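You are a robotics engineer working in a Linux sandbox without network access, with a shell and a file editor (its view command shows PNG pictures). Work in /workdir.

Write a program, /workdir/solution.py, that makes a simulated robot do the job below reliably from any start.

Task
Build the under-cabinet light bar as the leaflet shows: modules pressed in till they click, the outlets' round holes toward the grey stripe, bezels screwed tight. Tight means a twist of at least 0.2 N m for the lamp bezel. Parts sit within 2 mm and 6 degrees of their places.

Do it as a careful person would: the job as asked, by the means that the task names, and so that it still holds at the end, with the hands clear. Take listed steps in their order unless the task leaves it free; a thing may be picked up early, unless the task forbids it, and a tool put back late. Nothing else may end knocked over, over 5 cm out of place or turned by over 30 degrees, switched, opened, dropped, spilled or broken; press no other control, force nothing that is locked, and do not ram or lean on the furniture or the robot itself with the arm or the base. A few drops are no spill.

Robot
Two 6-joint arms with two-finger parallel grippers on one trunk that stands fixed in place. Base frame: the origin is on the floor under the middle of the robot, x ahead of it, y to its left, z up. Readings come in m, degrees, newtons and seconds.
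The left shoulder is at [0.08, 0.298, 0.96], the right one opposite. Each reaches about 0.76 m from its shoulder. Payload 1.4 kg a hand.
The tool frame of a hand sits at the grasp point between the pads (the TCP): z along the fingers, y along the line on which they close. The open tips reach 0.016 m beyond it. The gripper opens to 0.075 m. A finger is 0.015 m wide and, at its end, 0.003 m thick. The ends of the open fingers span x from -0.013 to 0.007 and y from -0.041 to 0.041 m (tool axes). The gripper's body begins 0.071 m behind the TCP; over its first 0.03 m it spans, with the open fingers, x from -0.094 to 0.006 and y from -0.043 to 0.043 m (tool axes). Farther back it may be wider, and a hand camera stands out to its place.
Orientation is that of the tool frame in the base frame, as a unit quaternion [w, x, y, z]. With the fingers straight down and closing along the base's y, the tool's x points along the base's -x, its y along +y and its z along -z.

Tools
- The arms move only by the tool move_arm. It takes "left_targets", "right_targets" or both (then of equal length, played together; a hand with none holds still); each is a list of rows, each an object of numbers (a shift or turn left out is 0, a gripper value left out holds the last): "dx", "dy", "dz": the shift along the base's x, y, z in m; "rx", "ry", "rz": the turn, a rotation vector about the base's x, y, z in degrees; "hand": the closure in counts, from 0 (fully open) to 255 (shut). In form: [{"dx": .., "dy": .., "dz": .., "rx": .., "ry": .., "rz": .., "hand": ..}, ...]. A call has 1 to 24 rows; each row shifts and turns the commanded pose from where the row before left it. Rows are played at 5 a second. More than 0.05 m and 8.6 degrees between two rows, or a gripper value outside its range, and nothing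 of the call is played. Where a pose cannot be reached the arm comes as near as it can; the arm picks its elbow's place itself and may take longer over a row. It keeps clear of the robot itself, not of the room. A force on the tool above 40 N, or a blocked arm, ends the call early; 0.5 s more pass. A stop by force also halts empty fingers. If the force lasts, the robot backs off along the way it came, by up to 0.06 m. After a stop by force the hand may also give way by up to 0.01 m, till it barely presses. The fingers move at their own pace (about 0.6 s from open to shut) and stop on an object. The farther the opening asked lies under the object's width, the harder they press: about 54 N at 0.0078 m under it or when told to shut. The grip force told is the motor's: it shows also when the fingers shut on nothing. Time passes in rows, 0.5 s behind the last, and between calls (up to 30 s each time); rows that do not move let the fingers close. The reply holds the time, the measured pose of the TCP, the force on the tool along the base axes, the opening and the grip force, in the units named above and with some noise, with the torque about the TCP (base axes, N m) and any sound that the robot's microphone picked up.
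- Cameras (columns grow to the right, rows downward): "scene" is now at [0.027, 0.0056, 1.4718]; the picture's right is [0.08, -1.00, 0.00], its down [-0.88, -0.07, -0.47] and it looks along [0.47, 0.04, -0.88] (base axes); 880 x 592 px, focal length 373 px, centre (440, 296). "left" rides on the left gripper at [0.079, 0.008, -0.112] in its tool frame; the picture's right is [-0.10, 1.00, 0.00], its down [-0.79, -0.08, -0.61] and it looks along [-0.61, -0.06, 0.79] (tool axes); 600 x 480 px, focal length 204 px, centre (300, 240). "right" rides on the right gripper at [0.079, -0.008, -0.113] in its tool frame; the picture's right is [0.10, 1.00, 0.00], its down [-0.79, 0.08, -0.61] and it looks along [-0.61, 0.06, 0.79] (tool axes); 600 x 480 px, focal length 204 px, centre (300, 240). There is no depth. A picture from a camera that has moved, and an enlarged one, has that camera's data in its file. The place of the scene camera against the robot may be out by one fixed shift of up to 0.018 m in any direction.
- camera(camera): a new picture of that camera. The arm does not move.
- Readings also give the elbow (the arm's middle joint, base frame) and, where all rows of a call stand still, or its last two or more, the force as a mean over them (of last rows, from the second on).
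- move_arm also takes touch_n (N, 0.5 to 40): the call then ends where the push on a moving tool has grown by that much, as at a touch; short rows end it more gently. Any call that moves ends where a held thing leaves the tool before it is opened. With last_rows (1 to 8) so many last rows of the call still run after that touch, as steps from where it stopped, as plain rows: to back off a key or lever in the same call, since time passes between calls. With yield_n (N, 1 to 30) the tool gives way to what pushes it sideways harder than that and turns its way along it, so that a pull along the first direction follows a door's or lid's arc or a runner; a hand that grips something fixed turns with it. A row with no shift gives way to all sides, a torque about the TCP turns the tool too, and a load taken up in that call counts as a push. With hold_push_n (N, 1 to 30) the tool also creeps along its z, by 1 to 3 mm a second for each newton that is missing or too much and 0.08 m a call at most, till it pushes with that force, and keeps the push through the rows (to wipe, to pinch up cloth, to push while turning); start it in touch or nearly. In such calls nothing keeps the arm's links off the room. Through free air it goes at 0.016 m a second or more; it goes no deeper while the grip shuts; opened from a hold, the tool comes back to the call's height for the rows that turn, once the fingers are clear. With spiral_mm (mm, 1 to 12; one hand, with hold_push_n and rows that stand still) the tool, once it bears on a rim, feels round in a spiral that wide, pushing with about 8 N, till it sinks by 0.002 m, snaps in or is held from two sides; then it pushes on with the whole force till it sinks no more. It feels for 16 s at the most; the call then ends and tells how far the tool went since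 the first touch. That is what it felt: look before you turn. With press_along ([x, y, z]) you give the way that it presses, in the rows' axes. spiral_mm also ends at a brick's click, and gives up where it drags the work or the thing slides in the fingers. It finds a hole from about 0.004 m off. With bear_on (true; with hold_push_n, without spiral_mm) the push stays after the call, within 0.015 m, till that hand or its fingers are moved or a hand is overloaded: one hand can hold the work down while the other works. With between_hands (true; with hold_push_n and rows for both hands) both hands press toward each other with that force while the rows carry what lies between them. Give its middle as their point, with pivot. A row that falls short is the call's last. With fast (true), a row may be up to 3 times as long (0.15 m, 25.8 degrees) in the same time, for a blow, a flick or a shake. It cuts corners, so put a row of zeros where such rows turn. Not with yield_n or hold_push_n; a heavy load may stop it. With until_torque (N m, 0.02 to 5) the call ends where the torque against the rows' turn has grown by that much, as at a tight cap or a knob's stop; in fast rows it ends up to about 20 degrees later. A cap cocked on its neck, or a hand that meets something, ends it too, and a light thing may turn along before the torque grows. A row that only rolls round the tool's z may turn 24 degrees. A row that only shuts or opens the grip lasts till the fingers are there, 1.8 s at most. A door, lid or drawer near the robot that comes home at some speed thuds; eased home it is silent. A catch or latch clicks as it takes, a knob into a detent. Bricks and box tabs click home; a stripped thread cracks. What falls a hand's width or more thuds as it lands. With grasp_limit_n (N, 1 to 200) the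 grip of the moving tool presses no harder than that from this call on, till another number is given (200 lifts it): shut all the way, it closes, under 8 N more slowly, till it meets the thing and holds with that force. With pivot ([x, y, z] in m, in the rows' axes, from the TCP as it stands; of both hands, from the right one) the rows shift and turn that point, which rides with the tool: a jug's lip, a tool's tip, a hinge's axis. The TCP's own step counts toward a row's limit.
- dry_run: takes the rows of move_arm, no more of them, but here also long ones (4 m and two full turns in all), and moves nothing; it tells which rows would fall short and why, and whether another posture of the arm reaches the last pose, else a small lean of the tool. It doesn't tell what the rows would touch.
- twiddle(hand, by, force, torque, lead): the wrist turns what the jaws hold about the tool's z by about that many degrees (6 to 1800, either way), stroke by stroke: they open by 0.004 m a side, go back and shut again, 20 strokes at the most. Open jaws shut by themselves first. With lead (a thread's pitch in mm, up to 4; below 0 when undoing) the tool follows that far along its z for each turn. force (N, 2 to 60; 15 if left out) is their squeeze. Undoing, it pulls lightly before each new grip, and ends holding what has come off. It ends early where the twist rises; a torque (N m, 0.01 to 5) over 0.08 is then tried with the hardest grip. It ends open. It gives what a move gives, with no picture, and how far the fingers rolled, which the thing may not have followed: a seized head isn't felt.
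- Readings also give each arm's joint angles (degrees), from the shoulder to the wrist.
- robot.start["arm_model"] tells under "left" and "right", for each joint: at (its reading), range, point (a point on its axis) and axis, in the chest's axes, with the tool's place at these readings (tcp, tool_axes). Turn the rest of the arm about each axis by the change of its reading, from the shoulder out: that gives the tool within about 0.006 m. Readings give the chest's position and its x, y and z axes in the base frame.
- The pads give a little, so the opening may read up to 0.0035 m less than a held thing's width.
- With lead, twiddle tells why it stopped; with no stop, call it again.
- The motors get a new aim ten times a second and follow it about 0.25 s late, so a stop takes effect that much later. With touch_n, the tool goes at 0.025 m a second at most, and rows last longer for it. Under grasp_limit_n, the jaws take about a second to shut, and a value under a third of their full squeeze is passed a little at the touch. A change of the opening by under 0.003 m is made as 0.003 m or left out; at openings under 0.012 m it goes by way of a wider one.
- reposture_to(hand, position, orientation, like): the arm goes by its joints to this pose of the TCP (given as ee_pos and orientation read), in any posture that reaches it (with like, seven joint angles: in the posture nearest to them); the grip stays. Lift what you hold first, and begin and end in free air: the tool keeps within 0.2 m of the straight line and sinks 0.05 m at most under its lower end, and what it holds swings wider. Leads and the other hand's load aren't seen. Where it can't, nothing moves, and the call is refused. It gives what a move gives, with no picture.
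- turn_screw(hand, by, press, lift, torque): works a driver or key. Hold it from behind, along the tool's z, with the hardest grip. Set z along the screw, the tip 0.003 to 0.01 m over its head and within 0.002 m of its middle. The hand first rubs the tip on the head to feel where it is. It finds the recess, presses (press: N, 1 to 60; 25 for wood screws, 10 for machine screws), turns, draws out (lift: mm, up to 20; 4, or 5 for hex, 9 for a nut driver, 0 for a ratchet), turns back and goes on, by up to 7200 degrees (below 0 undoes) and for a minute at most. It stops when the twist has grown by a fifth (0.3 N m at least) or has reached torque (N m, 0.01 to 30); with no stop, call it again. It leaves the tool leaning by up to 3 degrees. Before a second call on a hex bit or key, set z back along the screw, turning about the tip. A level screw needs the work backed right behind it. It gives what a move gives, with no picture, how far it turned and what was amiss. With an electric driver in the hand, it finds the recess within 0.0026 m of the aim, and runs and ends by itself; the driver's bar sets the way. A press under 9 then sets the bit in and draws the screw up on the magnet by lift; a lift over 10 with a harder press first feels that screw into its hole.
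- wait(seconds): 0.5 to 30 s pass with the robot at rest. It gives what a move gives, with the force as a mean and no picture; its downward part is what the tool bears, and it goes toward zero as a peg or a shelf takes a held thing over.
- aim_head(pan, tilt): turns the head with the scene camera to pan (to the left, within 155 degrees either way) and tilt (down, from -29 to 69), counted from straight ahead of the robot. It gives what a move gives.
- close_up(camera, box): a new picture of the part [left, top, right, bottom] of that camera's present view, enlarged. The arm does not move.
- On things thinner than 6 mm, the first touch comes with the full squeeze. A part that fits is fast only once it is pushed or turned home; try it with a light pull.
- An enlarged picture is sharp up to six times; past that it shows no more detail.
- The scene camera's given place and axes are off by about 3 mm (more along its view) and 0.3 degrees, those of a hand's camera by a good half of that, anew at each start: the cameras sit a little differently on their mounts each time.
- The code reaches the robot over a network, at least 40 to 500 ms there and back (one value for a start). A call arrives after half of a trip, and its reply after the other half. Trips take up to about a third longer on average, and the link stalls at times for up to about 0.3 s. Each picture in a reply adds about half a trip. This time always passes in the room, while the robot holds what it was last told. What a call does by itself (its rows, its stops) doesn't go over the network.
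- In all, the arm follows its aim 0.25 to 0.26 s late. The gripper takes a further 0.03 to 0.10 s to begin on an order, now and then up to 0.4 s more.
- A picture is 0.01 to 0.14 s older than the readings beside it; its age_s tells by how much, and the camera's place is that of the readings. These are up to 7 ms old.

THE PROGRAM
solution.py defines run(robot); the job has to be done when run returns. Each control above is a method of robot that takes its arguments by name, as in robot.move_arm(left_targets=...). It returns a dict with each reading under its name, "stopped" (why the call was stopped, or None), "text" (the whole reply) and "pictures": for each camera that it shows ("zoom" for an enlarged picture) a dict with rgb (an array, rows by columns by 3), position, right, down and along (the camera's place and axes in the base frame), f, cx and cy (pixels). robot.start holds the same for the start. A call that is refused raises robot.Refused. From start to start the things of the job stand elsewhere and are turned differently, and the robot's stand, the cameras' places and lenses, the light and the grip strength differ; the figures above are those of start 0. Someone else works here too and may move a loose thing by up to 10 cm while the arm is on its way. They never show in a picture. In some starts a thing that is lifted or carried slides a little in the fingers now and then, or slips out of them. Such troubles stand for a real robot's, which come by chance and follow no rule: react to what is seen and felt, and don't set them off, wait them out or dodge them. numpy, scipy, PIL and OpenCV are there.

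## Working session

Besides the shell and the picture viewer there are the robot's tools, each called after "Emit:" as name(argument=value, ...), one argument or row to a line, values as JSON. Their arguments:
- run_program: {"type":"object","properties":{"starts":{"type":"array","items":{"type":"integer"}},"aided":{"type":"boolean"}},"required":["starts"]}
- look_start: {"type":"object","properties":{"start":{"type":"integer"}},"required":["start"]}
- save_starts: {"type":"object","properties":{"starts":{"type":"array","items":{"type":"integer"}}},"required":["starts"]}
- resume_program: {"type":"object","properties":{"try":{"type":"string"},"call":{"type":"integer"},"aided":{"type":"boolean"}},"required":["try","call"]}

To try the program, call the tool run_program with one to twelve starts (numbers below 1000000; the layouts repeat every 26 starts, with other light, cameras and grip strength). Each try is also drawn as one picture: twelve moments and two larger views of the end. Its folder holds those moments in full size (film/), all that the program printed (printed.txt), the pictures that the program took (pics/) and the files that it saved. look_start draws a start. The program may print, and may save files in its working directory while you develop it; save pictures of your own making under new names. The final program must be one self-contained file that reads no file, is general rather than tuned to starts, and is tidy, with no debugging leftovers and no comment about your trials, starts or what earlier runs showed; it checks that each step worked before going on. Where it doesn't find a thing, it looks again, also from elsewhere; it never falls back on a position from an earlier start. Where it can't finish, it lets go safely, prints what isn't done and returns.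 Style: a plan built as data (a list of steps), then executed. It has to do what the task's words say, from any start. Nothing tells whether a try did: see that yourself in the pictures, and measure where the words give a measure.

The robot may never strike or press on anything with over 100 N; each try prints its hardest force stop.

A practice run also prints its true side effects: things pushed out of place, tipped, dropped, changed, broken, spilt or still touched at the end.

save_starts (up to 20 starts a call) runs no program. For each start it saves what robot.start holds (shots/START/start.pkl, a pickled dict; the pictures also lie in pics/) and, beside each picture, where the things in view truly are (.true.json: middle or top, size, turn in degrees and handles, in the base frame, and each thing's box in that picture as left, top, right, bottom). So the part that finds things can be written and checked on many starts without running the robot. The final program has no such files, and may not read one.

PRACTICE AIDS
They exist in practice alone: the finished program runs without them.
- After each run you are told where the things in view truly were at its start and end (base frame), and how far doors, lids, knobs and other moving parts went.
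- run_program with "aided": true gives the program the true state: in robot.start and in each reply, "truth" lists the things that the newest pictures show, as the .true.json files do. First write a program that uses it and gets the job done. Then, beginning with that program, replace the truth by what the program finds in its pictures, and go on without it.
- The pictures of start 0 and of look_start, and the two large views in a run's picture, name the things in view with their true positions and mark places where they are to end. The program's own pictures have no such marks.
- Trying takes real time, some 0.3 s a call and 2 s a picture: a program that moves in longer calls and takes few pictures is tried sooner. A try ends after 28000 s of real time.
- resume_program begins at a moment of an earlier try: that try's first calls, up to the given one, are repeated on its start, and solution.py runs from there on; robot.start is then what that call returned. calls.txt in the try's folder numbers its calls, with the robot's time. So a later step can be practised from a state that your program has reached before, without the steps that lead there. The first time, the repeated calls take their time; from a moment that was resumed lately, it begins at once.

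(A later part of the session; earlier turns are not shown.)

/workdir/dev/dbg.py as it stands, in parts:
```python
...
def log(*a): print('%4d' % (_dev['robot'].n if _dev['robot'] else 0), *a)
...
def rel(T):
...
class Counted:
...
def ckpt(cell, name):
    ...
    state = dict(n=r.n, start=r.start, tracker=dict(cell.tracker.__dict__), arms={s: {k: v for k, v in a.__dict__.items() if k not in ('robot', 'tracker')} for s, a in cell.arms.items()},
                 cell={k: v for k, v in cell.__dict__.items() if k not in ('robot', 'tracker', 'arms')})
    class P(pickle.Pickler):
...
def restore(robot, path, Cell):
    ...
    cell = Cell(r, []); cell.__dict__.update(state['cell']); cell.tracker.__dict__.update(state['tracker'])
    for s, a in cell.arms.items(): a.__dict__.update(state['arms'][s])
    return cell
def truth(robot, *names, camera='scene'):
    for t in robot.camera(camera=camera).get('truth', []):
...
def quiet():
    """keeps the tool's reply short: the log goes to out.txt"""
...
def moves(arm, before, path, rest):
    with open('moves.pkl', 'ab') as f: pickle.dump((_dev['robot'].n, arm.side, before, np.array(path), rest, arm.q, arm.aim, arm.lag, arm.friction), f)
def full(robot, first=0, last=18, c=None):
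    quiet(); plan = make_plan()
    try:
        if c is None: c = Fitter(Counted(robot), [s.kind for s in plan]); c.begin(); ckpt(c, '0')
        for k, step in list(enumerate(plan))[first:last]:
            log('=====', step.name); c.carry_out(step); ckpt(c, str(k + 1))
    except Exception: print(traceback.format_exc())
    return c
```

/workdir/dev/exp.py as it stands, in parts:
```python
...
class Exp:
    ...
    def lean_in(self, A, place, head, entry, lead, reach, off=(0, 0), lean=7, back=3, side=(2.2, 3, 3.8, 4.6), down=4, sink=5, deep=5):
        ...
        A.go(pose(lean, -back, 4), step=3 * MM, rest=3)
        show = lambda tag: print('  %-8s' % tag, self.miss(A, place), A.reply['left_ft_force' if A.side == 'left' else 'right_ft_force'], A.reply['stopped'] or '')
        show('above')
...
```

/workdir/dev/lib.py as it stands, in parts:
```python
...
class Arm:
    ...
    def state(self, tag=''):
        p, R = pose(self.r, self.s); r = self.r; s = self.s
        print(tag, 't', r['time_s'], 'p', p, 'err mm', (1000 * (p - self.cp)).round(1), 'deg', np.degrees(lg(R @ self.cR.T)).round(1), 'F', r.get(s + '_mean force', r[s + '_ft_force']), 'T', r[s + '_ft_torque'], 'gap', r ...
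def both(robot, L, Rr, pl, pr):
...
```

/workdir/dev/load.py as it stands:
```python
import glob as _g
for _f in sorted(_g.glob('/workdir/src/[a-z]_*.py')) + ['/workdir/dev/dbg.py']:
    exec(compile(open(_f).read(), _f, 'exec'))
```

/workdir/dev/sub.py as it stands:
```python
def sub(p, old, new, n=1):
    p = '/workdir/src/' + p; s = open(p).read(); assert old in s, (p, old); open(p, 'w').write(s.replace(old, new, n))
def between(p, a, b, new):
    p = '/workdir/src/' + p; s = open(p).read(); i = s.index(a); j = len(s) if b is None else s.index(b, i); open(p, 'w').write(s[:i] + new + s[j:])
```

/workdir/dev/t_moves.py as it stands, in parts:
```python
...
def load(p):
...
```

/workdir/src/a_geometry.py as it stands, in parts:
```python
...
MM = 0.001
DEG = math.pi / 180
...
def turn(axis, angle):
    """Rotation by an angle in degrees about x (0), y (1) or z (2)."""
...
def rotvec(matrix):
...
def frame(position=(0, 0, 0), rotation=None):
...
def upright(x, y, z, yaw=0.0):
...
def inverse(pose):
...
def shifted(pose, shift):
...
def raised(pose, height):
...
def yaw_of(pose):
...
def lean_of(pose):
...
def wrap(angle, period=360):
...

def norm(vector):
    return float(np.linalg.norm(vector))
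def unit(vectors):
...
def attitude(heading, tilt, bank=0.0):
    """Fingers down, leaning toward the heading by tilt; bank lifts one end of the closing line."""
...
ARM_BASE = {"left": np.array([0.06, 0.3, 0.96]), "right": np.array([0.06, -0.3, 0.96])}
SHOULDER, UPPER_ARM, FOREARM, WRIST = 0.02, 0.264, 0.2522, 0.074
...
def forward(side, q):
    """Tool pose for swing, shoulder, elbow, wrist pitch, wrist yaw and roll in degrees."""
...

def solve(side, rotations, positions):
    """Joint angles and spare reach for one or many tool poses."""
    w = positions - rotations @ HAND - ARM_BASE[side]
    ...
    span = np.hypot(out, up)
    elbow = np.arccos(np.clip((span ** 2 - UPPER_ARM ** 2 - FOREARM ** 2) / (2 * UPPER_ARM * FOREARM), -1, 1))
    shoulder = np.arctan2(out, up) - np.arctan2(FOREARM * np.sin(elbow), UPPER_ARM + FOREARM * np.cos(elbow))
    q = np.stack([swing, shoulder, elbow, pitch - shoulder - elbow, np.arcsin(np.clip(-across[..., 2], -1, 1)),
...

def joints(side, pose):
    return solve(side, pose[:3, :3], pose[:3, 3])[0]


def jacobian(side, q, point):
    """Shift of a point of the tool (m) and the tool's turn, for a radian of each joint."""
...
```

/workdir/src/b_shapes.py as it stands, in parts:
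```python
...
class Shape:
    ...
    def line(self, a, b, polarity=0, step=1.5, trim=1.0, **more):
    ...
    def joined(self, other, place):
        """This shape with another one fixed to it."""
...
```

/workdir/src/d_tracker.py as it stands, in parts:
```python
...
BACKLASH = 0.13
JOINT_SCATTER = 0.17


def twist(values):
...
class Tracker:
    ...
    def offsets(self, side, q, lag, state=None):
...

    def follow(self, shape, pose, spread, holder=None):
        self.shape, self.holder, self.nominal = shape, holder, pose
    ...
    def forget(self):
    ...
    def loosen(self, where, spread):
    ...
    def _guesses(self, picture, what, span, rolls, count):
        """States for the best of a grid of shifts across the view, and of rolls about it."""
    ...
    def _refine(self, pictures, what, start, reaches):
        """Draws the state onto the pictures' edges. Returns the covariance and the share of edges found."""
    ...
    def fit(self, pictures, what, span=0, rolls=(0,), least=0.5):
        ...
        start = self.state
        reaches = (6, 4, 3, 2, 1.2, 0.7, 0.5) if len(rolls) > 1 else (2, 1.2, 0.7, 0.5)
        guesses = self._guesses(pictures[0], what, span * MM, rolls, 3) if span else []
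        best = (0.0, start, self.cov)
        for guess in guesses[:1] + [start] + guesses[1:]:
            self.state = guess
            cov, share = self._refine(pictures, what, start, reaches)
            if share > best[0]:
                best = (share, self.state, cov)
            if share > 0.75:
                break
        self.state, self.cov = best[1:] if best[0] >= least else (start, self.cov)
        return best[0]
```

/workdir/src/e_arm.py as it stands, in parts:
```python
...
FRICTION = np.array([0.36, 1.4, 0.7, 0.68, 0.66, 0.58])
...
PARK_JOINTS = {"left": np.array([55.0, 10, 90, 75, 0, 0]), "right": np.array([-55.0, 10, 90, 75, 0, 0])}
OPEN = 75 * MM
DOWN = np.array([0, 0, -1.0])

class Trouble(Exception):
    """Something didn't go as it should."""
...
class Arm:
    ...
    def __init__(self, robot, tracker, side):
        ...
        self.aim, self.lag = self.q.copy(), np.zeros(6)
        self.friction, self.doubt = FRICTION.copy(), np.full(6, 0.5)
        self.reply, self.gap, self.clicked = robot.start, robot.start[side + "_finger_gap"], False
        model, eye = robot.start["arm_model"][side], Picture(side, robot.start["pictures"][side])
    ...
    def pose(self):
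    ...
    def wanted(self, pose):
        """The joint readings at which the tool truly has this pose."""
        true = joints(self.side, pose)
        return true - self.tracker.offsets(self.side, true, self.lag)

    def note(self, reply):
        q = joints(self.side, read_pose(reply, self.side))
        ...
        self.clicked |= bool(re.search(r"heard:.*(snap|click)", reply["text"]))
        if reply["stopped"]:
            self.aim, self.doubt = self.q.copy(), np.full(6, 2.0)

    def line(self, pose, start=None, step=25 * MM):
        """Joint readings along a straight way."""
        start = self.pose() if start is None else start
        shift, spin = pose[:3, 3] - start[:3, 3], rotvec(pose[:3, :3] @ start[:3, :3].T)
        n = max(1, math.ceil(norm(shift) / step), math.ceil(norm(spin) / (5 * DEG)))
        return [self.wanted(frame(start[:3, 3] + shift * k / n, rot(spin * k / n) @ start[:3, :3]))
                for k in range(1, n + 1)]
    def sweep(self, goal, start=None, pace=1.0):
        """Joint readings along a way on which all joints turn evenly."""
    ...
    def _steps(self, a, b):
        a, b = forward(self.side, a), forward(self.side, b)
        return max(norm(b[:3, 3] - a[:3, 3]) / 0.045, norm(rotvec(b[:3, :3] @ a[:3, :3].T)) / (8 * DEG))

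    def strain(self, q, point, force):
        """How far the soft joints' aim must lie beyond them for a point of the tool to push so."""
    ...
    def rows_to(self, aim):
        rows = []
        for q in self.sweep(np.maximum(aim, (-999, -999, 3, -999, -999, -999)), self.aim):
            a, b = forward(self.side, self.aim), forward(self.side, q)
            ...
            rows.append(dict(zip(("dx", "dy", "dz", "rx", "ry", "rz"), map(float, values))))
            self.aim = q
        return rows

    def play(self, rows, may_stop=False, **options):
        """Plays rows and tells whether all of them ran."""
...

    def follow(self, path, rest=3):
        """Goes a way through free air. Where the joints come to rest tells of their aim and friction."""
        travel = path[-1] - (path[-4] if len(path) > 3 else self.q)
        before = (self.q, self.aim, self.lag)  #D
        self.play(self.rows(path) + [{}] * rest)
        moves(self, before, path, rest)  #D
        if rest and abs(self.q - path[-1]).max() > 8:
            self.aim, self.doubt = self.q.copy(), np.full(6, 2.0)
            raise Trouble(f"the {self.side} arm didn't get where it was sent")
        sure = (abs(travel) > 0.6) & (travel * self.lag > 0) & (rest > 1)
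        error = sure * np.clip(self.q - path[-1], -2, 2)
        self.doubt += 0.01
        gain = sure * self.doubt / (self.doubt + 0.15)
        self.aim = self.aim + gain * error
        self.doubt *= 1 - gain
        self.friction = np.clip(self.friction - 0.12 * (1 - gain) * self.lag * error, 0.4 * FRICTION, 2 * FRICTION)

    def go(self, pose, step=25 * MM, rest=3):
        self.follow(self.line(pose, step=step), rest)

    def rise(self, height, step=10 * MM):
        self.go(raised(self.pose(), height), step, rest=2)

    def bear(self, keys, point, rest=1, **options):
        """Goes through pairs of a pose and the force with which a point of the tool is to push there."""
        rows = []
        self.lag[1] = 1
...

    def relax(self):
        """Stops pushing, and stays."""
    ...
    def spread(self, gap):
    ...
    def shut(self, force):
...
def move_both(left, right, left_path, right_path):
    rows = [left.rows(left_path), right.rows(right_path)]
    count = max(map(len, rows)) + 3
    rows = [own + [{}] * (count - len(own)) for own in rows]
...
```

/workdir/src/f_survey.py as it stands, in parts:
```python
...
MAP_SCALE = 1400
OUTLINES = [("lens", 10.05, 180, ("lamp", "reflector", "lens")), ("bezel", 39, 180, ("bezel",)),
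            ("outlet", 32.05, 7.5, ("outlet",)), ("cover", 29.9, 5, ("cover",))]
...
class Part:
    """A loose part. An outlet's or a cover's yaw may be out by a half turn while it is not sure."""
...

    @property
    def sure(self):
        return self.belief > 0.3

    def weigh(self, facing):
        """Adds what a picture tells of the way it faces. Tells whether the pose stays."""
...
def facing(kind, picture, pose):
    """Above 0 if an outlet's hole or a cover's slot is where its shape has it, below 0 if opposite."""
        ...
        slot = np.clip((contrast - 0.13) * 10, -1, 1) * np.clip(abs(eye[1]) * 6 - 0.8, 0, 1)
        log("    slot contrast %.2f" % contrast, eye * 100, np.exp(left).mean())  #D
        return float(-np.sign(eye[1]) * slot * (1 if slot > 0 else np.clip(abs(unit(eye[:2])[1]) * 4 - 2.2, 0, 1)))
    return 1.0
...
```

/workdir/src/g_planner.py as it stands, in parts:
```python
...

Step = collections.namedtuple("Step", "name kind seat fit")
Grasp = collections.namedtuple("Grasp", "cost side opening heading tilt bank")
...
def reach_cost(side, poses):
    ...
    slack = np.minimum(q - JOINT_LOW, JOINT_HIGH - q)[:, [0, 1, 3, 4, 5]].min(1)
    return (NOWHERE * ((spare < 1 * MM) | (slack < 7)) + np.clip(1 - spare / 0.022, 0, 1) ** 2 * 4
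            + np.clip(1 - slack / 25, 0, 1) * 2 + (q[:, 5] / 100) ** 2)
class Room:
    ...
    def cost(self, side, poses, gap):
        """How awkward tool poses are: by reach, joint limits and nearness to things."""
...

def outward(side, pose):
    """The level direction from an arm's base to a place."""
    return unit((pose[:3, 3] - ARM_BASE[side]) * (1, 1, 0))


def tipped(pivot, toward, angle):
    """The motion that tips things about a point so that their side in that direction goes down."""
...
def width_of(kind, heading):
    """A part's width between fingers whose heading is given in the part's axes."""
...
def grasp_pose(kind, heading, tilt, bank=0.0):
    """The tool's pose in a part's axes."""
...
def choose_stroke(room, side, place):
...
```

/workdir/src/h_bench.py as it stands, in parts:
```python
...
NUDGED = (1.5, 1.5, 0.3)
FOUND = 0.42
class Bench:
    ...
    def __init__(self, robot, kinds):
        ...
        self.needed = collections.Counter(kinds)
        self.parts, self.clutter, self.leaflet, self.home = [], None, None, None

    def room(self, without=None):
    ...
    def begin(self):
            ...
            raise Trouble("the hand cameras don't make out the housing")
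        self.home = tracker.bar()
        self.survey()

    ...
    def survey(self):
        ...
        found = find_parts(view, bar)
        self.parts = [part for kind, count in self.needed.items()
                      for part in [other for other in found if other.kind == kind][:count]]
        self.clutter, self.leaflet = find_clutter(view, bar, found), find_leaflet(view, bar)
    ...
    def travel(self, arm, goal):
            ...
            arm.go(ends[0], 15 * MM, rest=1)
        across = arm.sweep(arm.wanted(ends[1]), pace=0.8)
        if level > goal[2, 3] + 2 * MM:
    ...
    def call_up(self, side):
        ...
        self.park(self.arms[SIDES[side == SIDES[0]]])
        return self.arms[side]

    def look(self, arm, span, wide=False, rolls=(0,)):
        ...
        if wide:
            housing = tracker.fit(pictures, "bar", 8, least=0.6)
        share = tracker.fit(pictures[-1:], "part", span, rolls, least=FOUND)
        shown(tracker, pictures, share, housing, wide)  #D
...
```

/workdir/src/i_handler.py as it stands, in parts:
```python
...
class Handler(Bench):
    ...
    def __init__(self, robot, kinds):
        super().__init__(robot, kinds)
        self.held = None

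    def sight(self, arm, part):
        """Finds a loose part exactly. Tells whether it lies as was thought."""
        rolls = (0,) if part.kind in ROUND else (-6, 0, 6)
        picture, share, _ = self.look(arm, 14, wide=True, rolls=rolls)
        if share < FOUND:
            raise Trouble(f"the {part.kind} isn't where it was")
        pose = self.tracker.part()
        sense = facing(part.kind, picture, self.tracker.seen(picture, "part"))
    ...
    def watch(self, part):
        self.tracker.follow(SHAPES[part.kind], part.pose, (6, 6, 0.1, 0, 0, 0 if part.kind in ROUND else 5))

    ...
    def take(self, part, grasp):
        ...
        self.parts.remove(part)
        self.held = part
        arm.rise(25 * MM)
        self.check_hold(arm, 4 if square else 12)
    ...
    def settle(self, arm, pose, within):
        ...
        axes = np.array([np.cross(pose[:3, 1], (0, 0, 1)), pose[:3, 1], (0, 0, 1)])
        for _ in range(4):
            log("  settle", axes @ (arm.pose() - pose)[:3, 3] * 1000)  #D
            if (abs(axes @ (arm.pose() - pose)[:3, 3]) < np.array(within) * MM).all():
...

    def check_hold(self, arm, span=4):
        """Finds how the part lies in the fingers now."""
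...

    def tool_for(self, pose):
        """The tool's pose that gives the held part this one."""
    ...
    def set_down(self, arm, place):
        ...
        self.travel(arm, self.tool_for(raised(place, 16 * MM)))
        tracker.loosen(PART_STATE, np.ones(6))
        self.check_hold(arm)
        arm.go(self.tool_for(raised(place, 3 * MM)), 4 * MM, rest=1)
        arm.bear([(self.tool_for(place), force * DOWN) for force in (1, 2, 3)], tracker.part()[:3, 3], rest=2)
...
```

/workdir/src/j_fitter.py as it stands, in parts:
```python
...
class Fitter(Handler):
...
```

```bash
cd /workdir; cp -r src /tmp/src_028; python - <<'EOF'
import sys; sys.path.insert(0,'dev')
from sub import *
sub('a_geometry.py','''def solve(side, rotations, positions):
    """Joint angles and spare reach for one or many tool poses."""''','''def solve(side, rotations, positions, bend=0.0):
    """Joint angles and spare reach for one or many tool poses; the elbow keeps at least this bend."""''')
sub('a_geometry.py','''    elbow = np.arccos(np.clip((span ** 2 - UPPER_ARM ** 2 - FOREARM ** 2) / (2 * UPPER_ARM * FOREARM), -1, 1))
''','''    cosine = (span ** 2 - UPPER_ARM ** 2 - FOREARM ** 2) / (2 * UPPER_ARM * FOREARM)
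    elbow = np.arccos(np.clip(cosine, -1, math.cos(bend * DEG)))
''')
sub('a_geometry.py','''def joints(side, pose):
    return solve(side, pose[:3, :3], pose[:3, 3])[0]''','''def joints(side, pose, bend=0.0):
    return solve(side, pose[:3, :3], pose[:3, 3], bend)[0]''')
sub('a_geometry.py','''def norm(vector):''','''def apart(a, b):
    """Distance and angle between two poses."""
    return norm(b[:3, 3] - a[:3, 3]), norm(rotvec(b[:3, :3] @ a[:3, :3].T)) / DEG


def norm(vector):''')
between('d_tracker.py','''        reaches = (6, 4, 3, 2, 1.2, 0.7, 0.5) if''',None,'''        guesses = self._guesses(pictures[0], what, span * MM, rolls, 3) if span else []
        best = (0.0, start, self.cov)
        for reaches, guess in itertools.product(REACHES, guesses[:1] + [start] + guesses[1:]):
            if best[0] > (0.75 if reaches is REACHES[0] else 0.65):
                break
            self.state = guess
            cov, share = self._refine(pictures, what, start, reaches)
            if share > best[0]:
                best = (share, self.state, cov)
        self.state, self.cov = best[1:] if best[0] >= least else (start, self.cov)
        return best[0]
''')
sub('d_tracker.py','''JOINT_SCATTER = 0.17
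''','''JOINT_SCATTER = 0.17
REACHES = ((2, 1.2, 0.7, 0.5), (6, 4, 3, 2, 1.2, 0.7, 0.5))
''')
sub('d_tracker.py','''        for reaches, guess in itertools.product(REACHES, guesses[:1] + [start] + guesses[1:]):
            if best[0] > (0.75 if reaches is REACHES[0] else 0.65):''','''        order = REACHES[::-1] if what == "bar" and len(rolls) > 1 else REACHES
        for reaches, guess in itertools.product(order, guesses[:1] + [start] + guesses[1:]):
            if best[0] > (0.75 if reaches is order[0] else 0.65):''')

sub('e_arm.py','''OPEN = 75 * MM
''','''LEAST_BEND = 13.0
OPEN = 75 * MM
''')
sub('e_arm.py','''        self.friction, self.doubt = FRICTION.copy(), np.full(6, 0.5)
''','''        self.friction = FRICTION.copy()
        self.doubt = np.array([np.diag([0.5, (0.3 * friction) ** 2]) for friction in FRICTION])
''')
sub('e_arm.py','''        true = joints(self.side, pose)
        return true - self.tracker.offsets(self.side, true, self.lag)
''','''        true = joints(self.side, pose)
        read = true - self.tracker.offsets(self.side, true, self.lag)
        return joints(self.side, forward(self.side, read), LEAST_BEND) if read[2] < LEAST_BEND else read
''')
sub('e_arm.py','''        if reply["stopped"]:
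            self.aim, self.doubt = self.q.copy(), np.full(6, 2.0)

''','''        if reply["stopped"]:
            self.restart()

    def restart(self):
        """After a stop the robot aims at where the tool is."""
        self.aim = self.q.copy()
        self.doubt[:, 0, 0] += 2

''')
sub('e_arm.py','''        a, b = forward(self.side, a), forward(self.side, b)
        return max(norm(b[:3, 3] - a[:3, 3]) / 0.045, norm(rotvec(b[:3, :3] @ a[:3, :3].T)) / (8 * DEG))''','''        distance, angle = apart(forward(self.side, a), forward(self.side, b))
        return max(distance / 0.045, angle / 8)''')
sub('e_arm.py','''        for q in self.sweep(np.maximum(aim, (-999, -999, 3, -999, -999, -999)), self.aim):''','''        for q in self.sweep(aim, self.aim):''')
between('e_arm.py','''    def follow(self''','''    def go(self''','''    def follow(self, path, rest=3):
        """Goes a way through free air."""
        start = self.q
        before = (self.q, self.aim, self.lag)  #D
        self.play(self.rows(path) + [{}] * rest)
        moves(self, before, path, rest)  #D
        if rest > 1:
            self.learn(start, path[-1])

    def learn(self, start, goal):
        """Where the joints came to rest tells of their true aim and their friction."""
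        error = self.q - goal
        if apart(forward(self.side, self.q), forward(self.side, goal))[0] > 0.03:
            self.restart()
            raise Trouble(f"the {self.side} arm didn't get where it was sent")
        self.doubt[:, 0, 0] += 0.02 + np.minimum(abs(self.q - start) / 120, 0.4)
        self.doubt[:, 1, 1] += (0.03 * FRICTION) ** 2
        sliding = ((self.q - start) * self.lag > 0.3) | (error * self.lag < -0.15)
        for k in np.flatnonzero(sliding & (abs(self.lag) > 0.9)):
            slope = np.array([1, -self.lag[k]])
            gain = self.doubt[k] @ slope / (slope @ self.doubt[k] @ slope + 0.1)
            self.doubt[k] -= np.outer(gain, slope @ self.doubt[k])
            self.aim[k], self.friction[k] = (self.aim[k], self.friction[k]) + gain * np.clip(error[k], -2, 2)
        self.friction = np.clip(self.friction, 0.3 * FRICTION, 2 * FRICTION)

''')
sub('e_arm.py','''            self.aim = q
        return rows''','''            self.aim = q.copy()
        return rows''')
sub('e_arm.py','''    rows = [left.rows(left_path), right.rows(right_path)]
''','''    starts = left.q, right.q
    rows = [left.rows(left_path), right.rows(right_path)]
''')
open('/workdir/src/e_arm.py','a').write('''    left.learn(starts[0], left_path[-1])
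    right.learn(starts[1], right_path[-1])
''')
sub('e_arm.py','''    def relax(self):''','''    def firm_push(self, pose, point, force):
        """The straightest push with this downward force that the soft joints can give, if there is one."""
        q, away = self.wanted(pose), outward(self.side, pose)
        for slant in np.arange(0, 0.46, 0.05):
            push = force * (DOWN + slant * away)
            distance, angle = apart(forward(self.side, q), forward(self.side, q + self.strain(q, point, push)))
            if distance < 0.122 and angle < 18:
                return push
        return None

    def relax(self):''')
sub('g_planner.py','''def outward(side, pose):
    """The level direction from an arm's base to a place."""
    return unit((pose[:3, 3] - ARM_BASE[side]) * (1, 1, 0))


''','')
sub('a_geometry.py','''def jacobian(''','''def outward(side, pose):
    """The level direction from an arm's base to a place."""
    return unit((pose[:3, 3] - ARM_BASE[side]) * (1, 1, 0))


def jacobian(''')
sub('g_planner.py','(spare < 1 * MM)','(spare < 4 * MM)')
sub('g_planner.py','Step = collections.namedtuple("Step", "name kind seat fit")','Step = collections.namedtuple("Step", "name kind seat place secure")')
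EOF
cat dev/t_plan.py | head -50
```

```text
exec(open('/workdir/dev/load.py').read())
import sys
def seat(y, z, yaw=0): return upright(0, y * MM, z * MM, yaw)
PLAN = [Step('c', 'cover', seat(222.75, -30), ''), Step('c', 'cover', seat(-222.75, -30, 180), '')] + [Step('m', k, seat(y, -21.2, 180), '') for k, y in zip(('outlet', 'outlet', 'usb', 'switch'), POCKETS)] + [Step('r', k, seat(y, z), '') for k, z in zip(ROUND, (0, 16.5, 23, 0)) for y in SOCKETS]
rooms = pickle.load(open('/workdir/dev/rooms.pkl', 'rb')); rng = np.random.default_rng(int(sys.argv[1]))
for s, (bar, P, cl, leaf) in enumerate(rooms):
    t = time.time(); cl = cl.astype(np.float32); parts = [Part(k, p) for k, p in P]; built = BAR; msg = []
    if int(sys.argv[1]):
        for p in parts: p.pose = p.pose @ upright(0, 0, 0, rng.uniform(0, 360))
    for step in PLAN:
        def room(but): return Room(cl, [(built, bar), (LEAFLET, leaf)] + [(SHAPES[o.kind], o.pose) for o in parts if o is not but])
        for hop in range(4):
            opts = []
            for p in parts:
                if p.kind == step.kind:
                    r = room(p); on = direct_costs(r, step, bar); g = choose_grasp(r, p.kind, p.pose, on); opts.append((g.cost - 6 * p.pose[1, 3], id(p), p, g, r, on))
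            _, _, p, g, r, on = min(opts)
            if g.cost >= NOWHERE: msg.append('%s:FAIL r%.0f' % (p.kind, 1000 * min(norm(p.pose[:2, 3] - ARM_BASE[a][:2]) for a in SIDES))); break
            sk = skew_of(p.kind, g.heading); gp = grasp_pose(p.kind, g.heading - sk, g.tilt)
            mc = mount_costs(r, g.side, step, bar, np.array([upright(0, 0, 0, a) @ gp for a in np.arange(SYMMETRY[p.kind]) * 360 / SYMMETRY[p.kind]])).min()
            tag = '%s%s%d' % (p.kind[:3], g.side[0].upper(), g.tilt) + ('[s%d b%d]' % (sk, g.bank) if sk or g.bank else '') + ('(%.0f)' % g.cost if g.cost > 11 else '')
            if mc < DETOUR + (g.tilt / 30) ** 2 + 0.01 and not (sk or g.bank): msg.append(tag + ('m%.0f' % mc if mc > 4 else '')); break
            c, place = choose_spot(r, bar, g.side, p.kind, inverse(gp), on); msg.append(tag + '>' + ('%.0f' % c if c > 6 else ''))
            if place is None: break
            p.pose = place
        parts.remove(p); built = built.joined(SHAPES[step.kind], step.seat)
    print(s, '%.0fs' % (time.time() - t), *msg)
```

```bash
cd /workdir; python - <<'EOF'
import sys; sys.path.insert(0,'dev')
from sub import *
sub('f_survey.py','''    def weigh(self, facing):''','''    @property
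    def standing(self):
        return self.pose[2, 3] < TABLE_Z + 1.5 * MM and lean_of(self.pose) < 2

    def weigh(self, facing):''')
sub('f_survey.py','''        log("    slot contrast %.2f" % contrast, eye * 100, np.exp(left).mean())  #D
''','')
sub('h_bench.py','''        self.parts, self.clutter, self.leaflet, self.home = [], None, None, None
''','''        self.parts, self.clutter, self.leaflet = [], None, None
        self.arm = self.arms[SIDES[0]]
''')
sub('h_bench.py','''        self.home = tracker.bar()
''','')
sub('h_bench.py','''        self.parts = [part for kind, count in self.needed.items()
''','''        found = [part for part in self.parts if not part.standing] + found
        self.parts = [part for kind, count in self.needed.items()
''')
sub('h_bench.py','''        across = arm.sweep(arm.wanted(ends[1]), pace=0.8)''','''        across = arm.sweep(arm.wanted(ends[1]), pace=0.6 if tracker.holder == arm.side else 0.9)''')
sub('h_bench.py','''        return self.arms[side]
''','''        self.arm = self.arms[side]
        return self.arm
''')
sub('h_bench.py','''            housing = tracker.fit(pictures, "bar", 8, least=0.6)
''','''            housing = tracker.fit(pictures, "bar", 8, least=0.72)
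        if 0.05 < housing < 0.72:
            tracker.loosen(BAR_STATE, (4, 4, 1))
            housing = tracker.fit(pictures, "bar", 22, (-4, -2, 0, 2, 4), least=0.6)
''')
sub('i_handler.py','''        self.held = None

    def sight''','''        self.held, self.held_gap = None, 0.0

    def sight''')
sub('i_handler.py','''        rolls = (0,) if part.kind in ROUND else (-6, 0, 6)
''','''        rolls = (0,) if part.kind in ROUND else (-6, -3, 0, 3, 6)
''')
sub('i_handler.py','''        if share < FOUND:
            raise Trouble(f"the {part.kind} isn't where it was")''','''        if share < FOUND:
            self.parts.remove(part)
            raise Trouble(f"the {part.kind} isn't where it was")''')
sub('i_handler.py','''        self.tracker.follow(SHAPES[part.kind], part.pose, (6, 6, 0.1, 0, 0, 0 if part.kind in ROUND else 5))''','''        unrest = (0.1, 0, 0) if part.standing else (3, 4, 4)
        self.tracker.follow(SHAPES[part.kind], part.pose, (6, 6, *unrest, 0 if part.kind in ROUND else 5))''')
sub('i_handler.py','''        self.held = part
''','''        self.held, self.held_gap = part, arm.gap
''')
sub('i_handler.py','''        for _ in range(4):
            log("  settle"''','''        for _ in range(3):
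            log("  settle"''')
sub('i_handler.py','''        tracker.loosen(PART_STATE, np.ones(6))
        self.check_hold(arm)
        arm.go(self.tool_for(raised(place, 3''','''        tracker.loosen(PART_STATE, np.ones(6))
        self.find_held(arm)
        arm.go(self.tool_for(raised(place, 3''')
between('i_handler.py','''    def check_hold(self''','''    def tool_for''','''    def find_held(self, arm, span=4):
        """Finds how the part lies in the fingers now, and tells whether that worked."""
        if self.look(arm, span)[1] >= 0.55:
            return True
        self.tracker.loosen(PART_STATE, (5, 5, 5, 6, 6, 6))
        return self.look(arm, 14, rolls=(-10, 0, 10))[1] >= FOUND

    def check_hold(self, arm, span=4):
        if arm.gap < self.held_gap - 5 * MM or not self.find_held(arm, span):
            raise Trouble(f"the {self.held.kind} isn't in the fingers as it should be")

''')
EOF
cat > src/j_fitter.py <<'EOF'
# ---------------------------------------------------------------- fitting

Entry = collections.namedtuple("Entry", "height reach back inside")
ENTRIES = {"cover": Entry(24, -20, 3.5, 16), "lamp": Entry(5.8, 19, 3.5, 5.0), "reflector": Entry(4.1, -9, 2.5, 2.4),
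           "lens": Entry(3.5, 16, 2.5, 2.2), "bezel": Entry(36, 0, 0, 8.5),
           **dict.fromkeys(MODULES, Entry(21.2, 22, 5, 4.0))}
SIDE_PUSHES = (1.6, 2.3, 3.0, 3.7, 4.4)
NUDGES = [(0, 0), (0, 0), (-1.5, 1.5), (-1.5, -1.5), (1.5, 0), (-2.5, 0)]
PRESSES = (8, 12, 16, 19, 22, 25, 28, 31, 34)
FEEL = 3.0
TIGHT = 0.4


class Astray(Trouble):
    """A part that was let go isn't in its seat."""


class Fitter(Handler):
    """Fits parts to the housing."""

    @property
    def clicked(self):
        return any(arm.clicked for arm in self.arms.values())

    def offset(self, arm, seat):
        """The followed part's pose in its seat's axes."""
        tracker = self.tracker
        if tracker.holder == "bar":
            return inverse(seat) @ tracker.part()
        return inverse(tracker.bar() @ seat) @ arm.pose() @ tracker.part()

    def depth(self, arm, seat):
        """How many mm the part still has to sink."""
        return self.offset(arm, seat)[2, 3] / MM

    def within(self, arm, seat, depth, aside=2.5):
        """Whether the part is over its seat and no more than so many mm short of it."""
        offset = self.offset(arm, seat)
        return offset[2, 3] < depth * MM and norm(offset[:2, 3]) < aside * MM and lean_of(offset) < 5

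    def look_at_work(self, arm, span=4):
        """Finds the housing and the followed part in one look."""
        tracker = self.tracker
        tracker.loosen(BAR_STATE, NUDGED)
        tracker.loosen(PART_STATE, np.ones(6) * bool(self.held))
        picture, part, housing = self.look(arm, span, wide=True)
        if housing < 0.6:
            raise Trouble("the housing isn't where it was")
        if self.held and part < 0.55:
            self.check_hold(arm)
        elif self.held and self.held.kind == "outlet" and facing("outlet", picture, tracker.seen(picture, "part")) < -0.4:
            raise Trouble("the outlet faces the wrong way")
        return part

    def approach(self, arm, pose):
        if norm((arm.pose() - pose)[:2, 3]) > 15 * MM or apart(arm.pose(), pose)[1] > 12:
            self.travel(arm, pose)
        else:
            arm.go(pose, 6 * MM)

    def lean_in(self, arm, kind, seat, nudge):
        """Dips one edge of the part into its seat, slides it till it meets the wall, and rights it."""
        tracker, entry = self.tracker, ENTRIES[kind]
        axes = tracker.bar()[:3, :3]
        lead, inboard = outward(arm.side, tracker.bar() @ seat), np.zeros(3)
        if kind in MODULES:
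            lead = axes @ unit(np.sign(lead @ axes) * (1, 1, 0))
        if kind == "cover":
            lead, inboard = axes[:, 0] * np.sign(axes[0, 0]), -np.sign(seat[1, 3]) * axes[:, 1]
        aside = (nudge[0] * lead + nudge[1] * np.cross((0, 0, 1), lead) * (kind != "cover")) * MM

        def tool(lean, back, up, out=0.0):
            pose = raised(tracker.bar() @ seat, entry.height * MM)
            pose = tipped(pose[:3, 3] + lead * entry.reach * MM, lead, lean * LEAN * np.sign(entry.reach)) @ pose
            return self.tool_for(shifted(pose, aside - (back * lead + up * DOWN + out * inboard) * MM))

        def bear(*keys):
            arm.bear(keys, tracker.part()[:3, 3])
            log("  bear", rel(inverse(frame(rotation=seat[:3, :3].T)) @ self.offset(arm, seat) @ frame(rotation=seat[:3, :3].T)), np.round(keys[-1][1], 1))  #D
            return (tool(1, -1, -2) - arm.pose())[:3, 3] * (1, 1, 0) / MM, self.depth(arm, seat)

        self.approach(arm, tool(1, entry.back, 14, 4))
        self.look_at_work(arm)
        arm.go(tool(1, entry.back, 4, 4), 3 * MM)
        hug = 1.8 * inboard
        if kind == "cover":
            self.settle(arm, tool(1, entry.back, 2.5, 3), (2.5, 2.5, 2))
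            arm.play(arm.rows(arm.line(tool(1, entry.back, 2.5)), tracker.part()[:3, 3], hug) + [{}] * 2)
        else:
            arm.go(tool(1, entry.back, -2), 2 * MM, rest=0)
        left, dipped = bear(*[(tool(1, entry.back, -2), hug + share * FEEL * DOWN) for share in (0.3, 0.6, 1)])
        push = 0 * lead
        for strength in SIDE_PUSHES:
            before = left @ lead
            push = lead if kind == "cover" else unit(left + lead * max(1, 4 - before))
            left, depth = bear((tool(1, 0, -2), hug + strength * push + FEEL * DOWN))
            if depth < dipped - 2.5 or left @ lead < -1.2:
                push = 0 * lead
                break
            if depth < dipped - 0.6 and before - 0.5 < left @ lead < 1.5:
                break
        bear(*[(tool(lean, 0, -2), hug + 1.2 * push + FEEL * DOWN) for lean in (0.67, 0.33, 0)])

    def sink(self, arm, kind, seat, rock=0.0):
        """Lets the part down as far as it goes easily, rocking it by so many degrees."""
        floor, before = ENTRIES[kind].inside - 4 if kind == "cover" else 0, np.inf
        while floor + 1 < self.depth(arm, seat) < before - 0.7:
            before = self.depth(arm, seat)
            pose = raised(self.tracker.bar() @ seat, max(floor, before - 4) * MM)
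            ways = [tipped(pose[:3, 3], turn(2, 90 * k)[0], rock) for k in range(4 if rock else 1)] + [np.eye(4)]
            arm.bear([(self.tool_for(way @ pose), (FEEL + 1 + rock) * DOWN) for way in ways], self.tracker.part()[:3, 3])
            log("  sunk", rel(self.offset(arm, seat)), rock)  #D
        arm.relax()
        self.look_at_work(arm)
        log("  in?", rel(self.offset(arm, seat)))  #D

    def insert(self, arm, kind, seat):
        """Brings the held part well into its seat."""
        entry = ENTRIES[kind]
        for nudge in NUDGES:
            self.lean_in(arm, kind, seat, nudge)
            self.sink(arm, kind, seat)
            if not self.within(arm, seat, entry.inside) and self.within(arm, seat, entry.height + 2):
                self.sink(arm, kind, seat, rock=2.5)
            if self.within(arm, seat, entry.inside):
                return
            arm.rise((entry.height + 8 - self.depth(arm, seat)) * MM, 4 * MM)
        raise Trouble(f"the {kind} doesn't go into its seat")

    def press(self, arm, pose, point, most=PRESSES[-1]):
        """Pushes down harder and harder till there is a click or the arm can do no more."""
        arm.lag[:] = 0
        push = FEEL * DOWN
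        for force in PRESSES:
            harder = arm.firm_push(pose, point, force)
            if self.clicked or force > most or harder is None:
                break
            if not arm.bear([(pose, (push + harder) / 2), (pose, harder)], point, 2, may_stop=True):
                return
            push = harder
            log("  press", force, push, arm.reply[arm.side + "_ft_force"], (arm.pose() - pose)[:3, 3] * 1000, self.clicked)  #D
        arm.bear([(pose, share * push) for share in (0.6, 0.3, 0)], point, 2)

    def push_home(self, arm, kind, seat, up, most=PRESSES[-1]):
        """Presses a part that stands in its seat, so many mm short of home, with the fingertips."""
        tracker, gap = self.tracker, {"cover": 0, "lamp": 24 * MM}.get(kind, 25 * MM)
        top = {"cover": 30, "lamp": 15.6}.get(kind, 32) * MM
        tip, room = np.array([5, 0, 15.5]) * MM, self.room()
        headings = np.arange(0, 360, 10 if kind in ROUND else 90 if kind in MODULES else 180)
        angles = np.array(list(itertools.product(headings, np.arange(3, 46, 3))))
        poses = np.array([frame((0, 0, top) - attitude(*pair) @ tip, attitude(*pair)) for pair in angles])
        costs = room.cost(arm.side, raised(tracker.bar() @ seat, 4 * MM) @ poses, gap) + (angles[:, 1] / 20) ** 2
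        if costs.min() >= NOWHERE:
            raise Trouble(f"the {kind} can't be pressed")

        def tool(height):
            return raised(tracker.bar() @ seat, height * MM) @ poses[costs.argmin()]

        arm.spread(gap)
        self.approach(arm, tool(up + 16))
        self.look_at_work(arm)
        self.settle(arm, tool(up + 5), (3, 1.5, 3))
        arm.go(tool(up), 3 * MM, rest=0)
        for height in np.arange(up, -2, -2):
            arm.bear([(tool(max(0, height)), 4 * DOWN)], tip)
        log("  tips on", angles[costs.argmin()], (arm.pose() - tool(0))[:3, 3] * 1000)  #D
        self.press(arm, tool(0), tip, most)
        arm.rise(30 * MM)

    def inspect_seat(self, arm, kind, seat, play, good, up=0.0):
        """Tells whether a part that was let go is no more than so many mm (good) short of its seat.

        Play is how far it can lie off (mm, degrees). In doubt it is looked at from other sides too.
        """
        tracker, seen = self.tracker, False
        tracker.follow(SHAPES[kind], raised(seat, up * MM), play, "bar")
        others = (pose for side, pose in self.viewpoints(tracker.bar() @ seat) if side == arm.side)
        for pose in itertools.chain([None], itertools.islice(others, 2)):
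            if pose is not None:
                arm.spread(OPEN)
                self.travel(arm, pose)
                tracker.loosen(PART_STATE, np.array(play) / 2)
            found = self.look_at_work(arm, 2 * max(play[:3])) >= FOUND
            log("  sits", rel(self.offset(arm, seat)))  #D
            if found and self.within(arm, seat, good, 1.8):
                return True
            seen |= found
        if not seen:
            tracker.forget()
            raise Astray(f"the {kind} isn't to be seen in its seat")
        return False

    def slide_on(self, arm, kind, seat):
        self.insert(arm, kind, seat)
        self.release(arm)
        arm.rise(30 * MM)
        arm.spread(50 * MM)

    def push_flush(self, arm, kind, seat):
        for most in (12, 22, 0):
            if self.inspect_seat(arm, kind, seat, (0.4, 0.6, 6, 1, 1, 0.5), 1.2 if most == 12 else 1.9, 2):
                return
            if most:
                self.push_home(arm, kind, seat, max(0, self.depth(arm, seat)), most)
                arm.spread(50 * MM)
        raise Trouble("the cover doesn't sit flush")

    def press_in(self, arm, kind, seat):
        self.insert(arm, kind, seat)
        self.press(arm, self.tool_for(self.tracker.bar() @ seat), self.tracker.part()[:3, 3])
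        self.release(arm, 8 * MM)
        arm.rise(30 * MM)

    def click_home(self, arm, kind, seat):
        if not self.inspect_seat(arm, kind, seat, (0.5, 0.5, 3, 1, 1, 0.5), 2.5 if self.clicked else 5):
            raise Trouble(f"the {kind} stands proud")
        if not self.clicked:
            self.push_home(arm, kind, seat, max(1, self.depth(arm, seat)))
        if not self.clicked:
            raise Trouble(f"the {kind} hasn't clicked")

    def lay_in(self, arm, kind, seat):
        self.insert(arm, kind, seat)
        arm.bear([(self.tool_for(self.tracker.bar() @ seat), FEEL * DOWN)], self.tracker.part()[:3, 3], 2)
        self.release(arm)
        arm.rise(25 * MM)

    def check_lying(self, arm, kind, seat):
        if not self.inspect_seat(arm, kind, seat, (2, 2, 2, 4, 4, 0), 1.8):
            raise Astray(f"the {kind} lies askew")

    def put_over(self, arm, kind, seat):
        tracker = self.tracker

        def above(height):
            return self.tool_for(raised(tracker.bar() @ seat, height * MM))

        for _ in range(4):
            self.approach(arm, above(48))
            self.look_at_work(arm)
            self.settle(arm, above(38), (2, 2, 3))
            arm.go(above(8), 3 * MM, rest=0)
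            arm.bear([(above(6), force * DOWN) for force in (1, 2, 3)], tracker.part()[:3, 3], 2)
            arm.relax()
            self.look_at_work(arm)
            log("  on?", rel(self.offset(arm, seat)))  #D
            if self.within(arm, seat, ENTRIES[kind].inside):
                return self.release(arm, 14 * MM)
            arm.go(above(40), 4 * MM)
        raise Trouble("the bezel doesn't go onto its thread")

    def screw_tight(self, arm, kind, seat):
        tracker = self.tracker
        place = raised(upright(*seat[:3, 3]), 3 * MM)
        tracker.follow(SHAPES[kind], place, np.zeros(6), "bar")
        headings, tilt = choose_stroke(self.room(), arm.side, tracker.bar() @ place)
        log("  stroke", headings[0], headings[-1], tilt)  #D

        def tool(heading):
            return tracker.bar() @ place @ grasp_pose(kind, heading, tilt)

        arm.spread(70 * MM)
        if norm(arm.pose()[:3, 3] - tool(0)[:3, 3]) > 25 * MM:
            self.travel(arm, tool(headings[0]))
        turned, stops = 0.0, 0
        while stops < 2:
            now = headings[0] + wrap(yaw_of(inverse(tool(headings[0])) @ arm.pose()) * -1)
            arm.follow([arm.wanted(tool(h)) for h in np.linspace(now, headings[0], 2 + int(abs(now - headings[0]) / 7))])
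            tracker.loosen(BAR_STATE, (1, 1, 0.3))
            share = tracker.fit([arm.picture()], "bar", 6, least=0.6)
            arm.shut(22)
            if turned > 1700 or abs(arm.gap - width_of(kind, 0)) > 3 * MM:
                raise Astray("the bezel doesn't come tight")
            start, point = arm.pose(), inverse(grasp_pose(kind, 0, tilt))[:3, 3]
            rows = arm.rows([arm.wanted(tool(heading)) for heading in headings[1:]], point, FEEL * DOWN)
            ran = arm.play(rows + [{}], may_stop=True, until_torque=TIGHT)
            angle = -yaw_of(arm.pose() @ inverse(start))
            turned, stops = turned + angle, 0 if ran else stops + 1 if angle < 20 else 1
            log("  turned %.0f" % turned, "%.2f" % share, tracker.state[BAR_STATE], "gap %.1f" % (arm.gap * 1000), arm.reply[arm.side + "_ft_torque"], (arm.pose() - tool(headings[-1]))[:3, 3] * 1000)  #D
            arm.relax()
            arm.spread(70 * MM)
        arm.rise(35 * MM)
        if not self.inspect_seat(arm, kind, seat, (0.5, 0.5, 3, 2, 2, 0), 1.9):
            raise Trouble("the bezel is stiff before it is down")
EOF
cat > src/k_main.py <<'EOF'
# ---------------------------------------------------------------- the job

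class Builder(Fitter):
    """Carries out steps, and picks up again after whatever goes wrong."""

    def __init__(self, robot, plan):
        super().__init__(robot, [step.kind for step in plan])
        self.seated = None

    def carry_out(self, step):
        self.seated = None
        for arm in self.arms.values():
            arm.clicked = False
        for attempt in range(8):
            try:
                if attempt:
                    self.regain(step)
                if self.seated is None:
                    arm, seat = self.fetch(step)
                    step.place(self, arm, step.kind, seat)
                    self.seated = seat
                step.secure(self, self.arm, step.kind, self.seated)
            except Trouble as trouble:
                print(f"{step.name}: {trouble}")
                if isinstance(trouble, Astray):
                    self.give_up_seat(step)
            else:
                self.tracker.built = self.tracker.built.joined(SHAPES[step.kind], step.seat)
                self.tracker.forget()
                self.needed[step.kind] -= 1
                return
        raise Trouble("it failed again and again")

    def give_up_seat(self, step):
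        """The part is to be taken up again from where it lies."""
        if self.tracker.holder == "bar":
            self.parts.append(Part(step.kind, self.tracker.bar() @ self.tracker.part()))
        self.seated = None

    def free_hand(self, step):
        """Lets go of whatever is held where it can't fall, and lifts the hand clear."""
        arm = self.arm
        arm.note(self.robot.wait(seconds=1))
        if self.held and arm.gap < self.held_gap - 5 * MM:
            log("LOST", rel(arm.pose() @ self.tracker.part()))  #D
            self.held = None
            self.tracker.forget()
        if self.held and self.within(arm, step.seat, ENTRIES[step.kind].inside, 4):
            self.seated = step.seat
            self.release(arm)
        elif self.held:
            self.put_by(arm, step)
        else:
            arm.spread(min(OPEN, arm.gap + 8 * MM))
        if arm.pose()[2, 3] < BAR_Z + 0.07:
            arm.rise(30 * MM)

    def regain(self, step):
        """Frees the hands and finds out anew where everything is."""
        self.free_hand(step)
        self.survey()
        if self.seated is None and sum(part.kind == step.kind for part in self.parts) < self.needed[step.kind]:
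            raise SystemExit("a part is missing")  #D
        if self.seated is not None:
            side, pose = next(self.viewpoints(self.tracker.bar() @ self.seated))
            self.travel(self.call_up(side), pose)


def make_plan():
    """The leaflet's steps. Seats are in the housing's axes: x away from the grey stripe, y to the left."""
    def seat(y, z, yaw=0):
        return upright(0, y * MM, z * MM, yaw)

    cover, click = (Fitter.slide_on, Fitter.push_flush), (Fitter.press_in, Fitter.click_home)
    lay, screw = (Fitter.lay_in, Fitter.check_lying), (Fitter.put_over, Fitter.screw_tight)
    plan = [Step("left end cover", "cover", seat(222.75, -30), *cover),
            Step("right end cover", "cover", seat(-222.75, -30, 180), *cover)]
    modules = [("first outlet", "outlet"), ("second outlet", "outlet"), ("USB module", "usb"), ("switch", "switch")]
    plan += [Step(name, kind, seat(y, -21.2, 180), *click) for (name, kind), y in zip(modules, POCKETS)]
    for kind, z, how in (("lamp", 0, click), ("reflector", 16.5, lay), ("lens", 23, lay), ("bezel", 0, screw)):
        plan += [Step(f"{where} {kind}", kind, seat(y, z), *how) for where, y in zip(("left", "middle", "right"), SOCKETS)]
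    return plan


def run(robot):
    plan = make_plan()
    builder, done = Builder(robot, plan), 0
    try:
        builder.begin()
        for step in plan:
            builder.carry_out(step)
            done += 1
    except (Trouble, robot.Refused) as trouble:
        print(f"Stopped: {trouble}. Not done: {', '.join(step.name for step in plan[done:])}.")
    try:
        builder.free_hand(plan[min(done, len(plan) - 1)])
        builder.park(builder.arm)
    except (Trouble, robot.Refused) as trouble:
        print(f"The hand isn't parked: {trouble}.")
EOF
python - <<'EOF'
import re
p='/workdir/dev/dbg.py'; s=open(p).read()
i=s.index('def full(')
s=s[:i]+'''def full(robot, first=0, last=18, c=None):
    quiet(); plan = make_plan()
    try:
        if c is None: c = Builder(Counted(robot), plan); c.begin(); ckpt(c, '0')
        for k, step in list(enumerate(plan))[first:last]:
            log('=====', step.name); c.carry_out(step); ckpt(c, str(k + 1))
        c.free_hand(plan[-1]); c.park(c.arm); log('FINISHED')
    except BaseException:
        print(traceback.format_exc()); ckpt(c, 'end')
    return c
def again(robot, folder, k, last=18):
    return full(robot, k, last, restore(robot, '/workdir/runs/%s/ck_%s.pkl' % (folder, k), Builder))
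'''
s=s.replace("cell={k: v for k, v in cell.__dict__.items() if k not in ('robot', 'tracker', 'arms')})","cell={k: v for k, v in cell.__dict__.items() if k not in ('robot', 'tracker', 'arms', 'arm')}, side=cell.arm.side)")
s=s.replace("    for s, a in cell.arms.items(): a.__dict__.update(state['arms'][s])\n","    for s, a in cell.arms.items(): a.__dict__.update(state['arms'][s])\n    cell.arm = cell.arms[state.get('side', 'left')]\n")
open(p,'w').write(s)
p='/workdir/dev/t_plan.py'; s=open(p).read()
s=s.replace(s[s.index('def seat('):s.index('rooms =')],'PLAN = make_plan()\n'); open(p,'w').write(s)
EOF
python dev/t_plan.py 0
```

```text
0 3s covL0> covL9 covR30[s22 b14]> covR9 outR0> outL12 outR15> outL21 usbL24 swiR45m5 lamL12 lamL27 lamR24 refL12 refL30 refR15 lenL12 lenL12 lenR15 bezL12 bezL27 bezL39
1 2s covL27 covR0> covR12 outL15 outR33> outL15 usbR33 swiL39 lamL12 lamL21 lamR18 refL12 refL24 refR15 lenL12 lenL24 lenR12 bezL18 bezL15 bezL36
2 2s covL18[s-15 b-7]> covL12 covR9 outL18 outR33> outL21 usbR51> usbR24 swiR18 lamL15 lamL27 lamR39 refL12 refL18 refR36 lenL12 lenR24 lenR36 bezL12 bezL33 bezL42
3 3s covL6 covR42 outL24> outL12 outR0> outL18 usbR57[s-7 b-6](16)> usbL24 swiR30 lamL12 lamL18 lamL36 refL12 refL12 refR15 lenL12 lenL18 lenR15 bezL12 bezL27 bezR15
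4 2s covL12 covR9 outR33> outL21 outR33> outL39 usbR33 swiR12 lamL15 lamR24 lamR15 refL12 refR18 refR12 lenL12 lenR18 lenR12 bezL21 bezR18 bezR36
5 3s covL21 covR6 outR36 outR30> outR27 usbR15 swiR12 lamL18 lamR21 lamR12 refL12 refL33 refR12 lenL33 lenR30 lens:FAIL r711 bezR33 bezR39 bezL51> bezR12
6 2s covL6 covR51(12)> covR6 outL30 outR39> outL24 usbR39 swiR24 lamL12 lamL21 lamR24 refL12 refL15 refR12 lenL12 lenL15 lenR12 bezL12 bezL24 bezL36
7 4s covL42[s-22 b-7]> covL15 covR0> covR12 outL30 outR39> outR45m5 usbR45> usbR30 swiR24 lamL24 lamR33 lamR21 refL18 refR27 refR15 lenL18 lenR27 lenR15 bezL18 bezL42 bezR51[s0 b6](19)> bezR15
8 1s covL12 covR36[s37 b14](12)> covR15 outL27 outL30 usbR36 swiR30 lamL21 lamL36 lamR24 refL15 refL33 refR18 lenL15 lenR33 lenR27 bezL21 bezR45 bezL57(11)> bezR18
9 2s covL12 covR18 outR45> outL24 outR42> outL24 usbR42 swiR36 lamL21 lamL30 lamL0> lamR30 refL15 refL24 refR21 lenL15 lenR39 lenR30 bezL36 bezL42 bezL45
10 3s covL15 covR0> covR12 outL3> outL30 outR45[s15 b3](12)> outL36 usbR42> usbR30 swiR24 lamL24 lamR39 lamR21 refL18 refR27 refR15 lenL21 lenR27 lenR36 bezL45 bezL60(12)> bezR27 bezR51(15)> bezR15
11 1s covL12 covR51(11)> covR12 outL21 outL45 usbR42 swiR12 lamL15 lamR24 lamR15 refL12 refR18 refR12 lenL12 lenR24 lenR21 bezL12 bezR18 bezR12
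```

```bash
cd /workdir; python - <<'EOF'
import sys; sys.path.insert(0,'dev')
from sub import *
sub('g_planner.py','''NOWHERE * ((spare < 4 * MM) | (slack < 7)) + np.clip(1 - spare / 0.022, 0, 1) ** 2 * 4''','''NOWHERE * ((spare < 2 * MM) | (slack < 7)) + np.interp(spare / MM, (2, 5, 12, 22), (7, 2.5, 0.8, 0))''')
sub('e_arm.py','LEAST_BEND = 13.0','LEAST_BEND = 11.0')
sub('j_fitter.py','TIGHT = 0.4','TIGHT = 0.3')
sub('j_fitter.py','''            now = headings[0] + wrap(yaw_of(inverse(tool(headings[0])) @ arm.pose()) * -1)
            arm.follow([arm.wanted(tool(h)) for h in np.linspace(now, headings[0], 2 + int(abs(now - headings[0]) / 7))])
''','''            back = yaw_of(arm.pose() @ inverse(tool(headings[0])))
            arm.follow([arm.wanted(tool(headings[0] + k)) for k in np.linspace(back, 0, 2 + int(abs(back) / 7))])
''')
EOF
python dev/t_plan.py 0 | grep -c FAIL; cat > solution.py <<'EOF'
exec(open('/workdir/dev/load.py').read())
def run(robot): full(robot)
EOF
cat > dev/build.py <<'EOF'
import glob,re,sys
out=[]
for f in sorted(glob.glob('/workdir/src/[a-z]_*.py')):
    out.append(''.join(l for l in open(f) if not l.rstrip().endswith('#D')).strip('\n'))
s='\n\n\n'.join(out)+'\n'
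assert not re.search(r'\b(log|rel|shown|keep|moves)\(',s.replace('np.log(','')), re.findall(r'.*\b(?:log|rel|shown|keep|moves)\(.*',s.replace('np.log(',''))
compile(s,'solution.py','exec')
open(sys.argv[1] if len(sys.argv)>1 else '/workdir/solution.py','w').write(s); print(len(s.split('\n')),'lines')
EOF
cat > dev/brief.sh <<'EOF'
# sh dev/brief.sh RUN : the main events of each start
for d in /workdir/runs/$1_start*; do echo "#### $(basename $d)"; grep -v "^ *[0-9]* *\(look\|settle\|bear\|sunk\|sighted\|shut\|mount\|choose\|set down\|in?\|sits\|press\|turned\|stroke\|tips\|on?\|head:\|=====\|calibrated\)\|heard: snap\|CKPT\|^    \|^  File" $d/out.txt | cut -c1-${2:-150}; grep CKPT $d/out.txt | awk '{printf "%s:%s@%s ", $3, substr($4,3), $1}'; echo; done
EOF
```

```text
0
```

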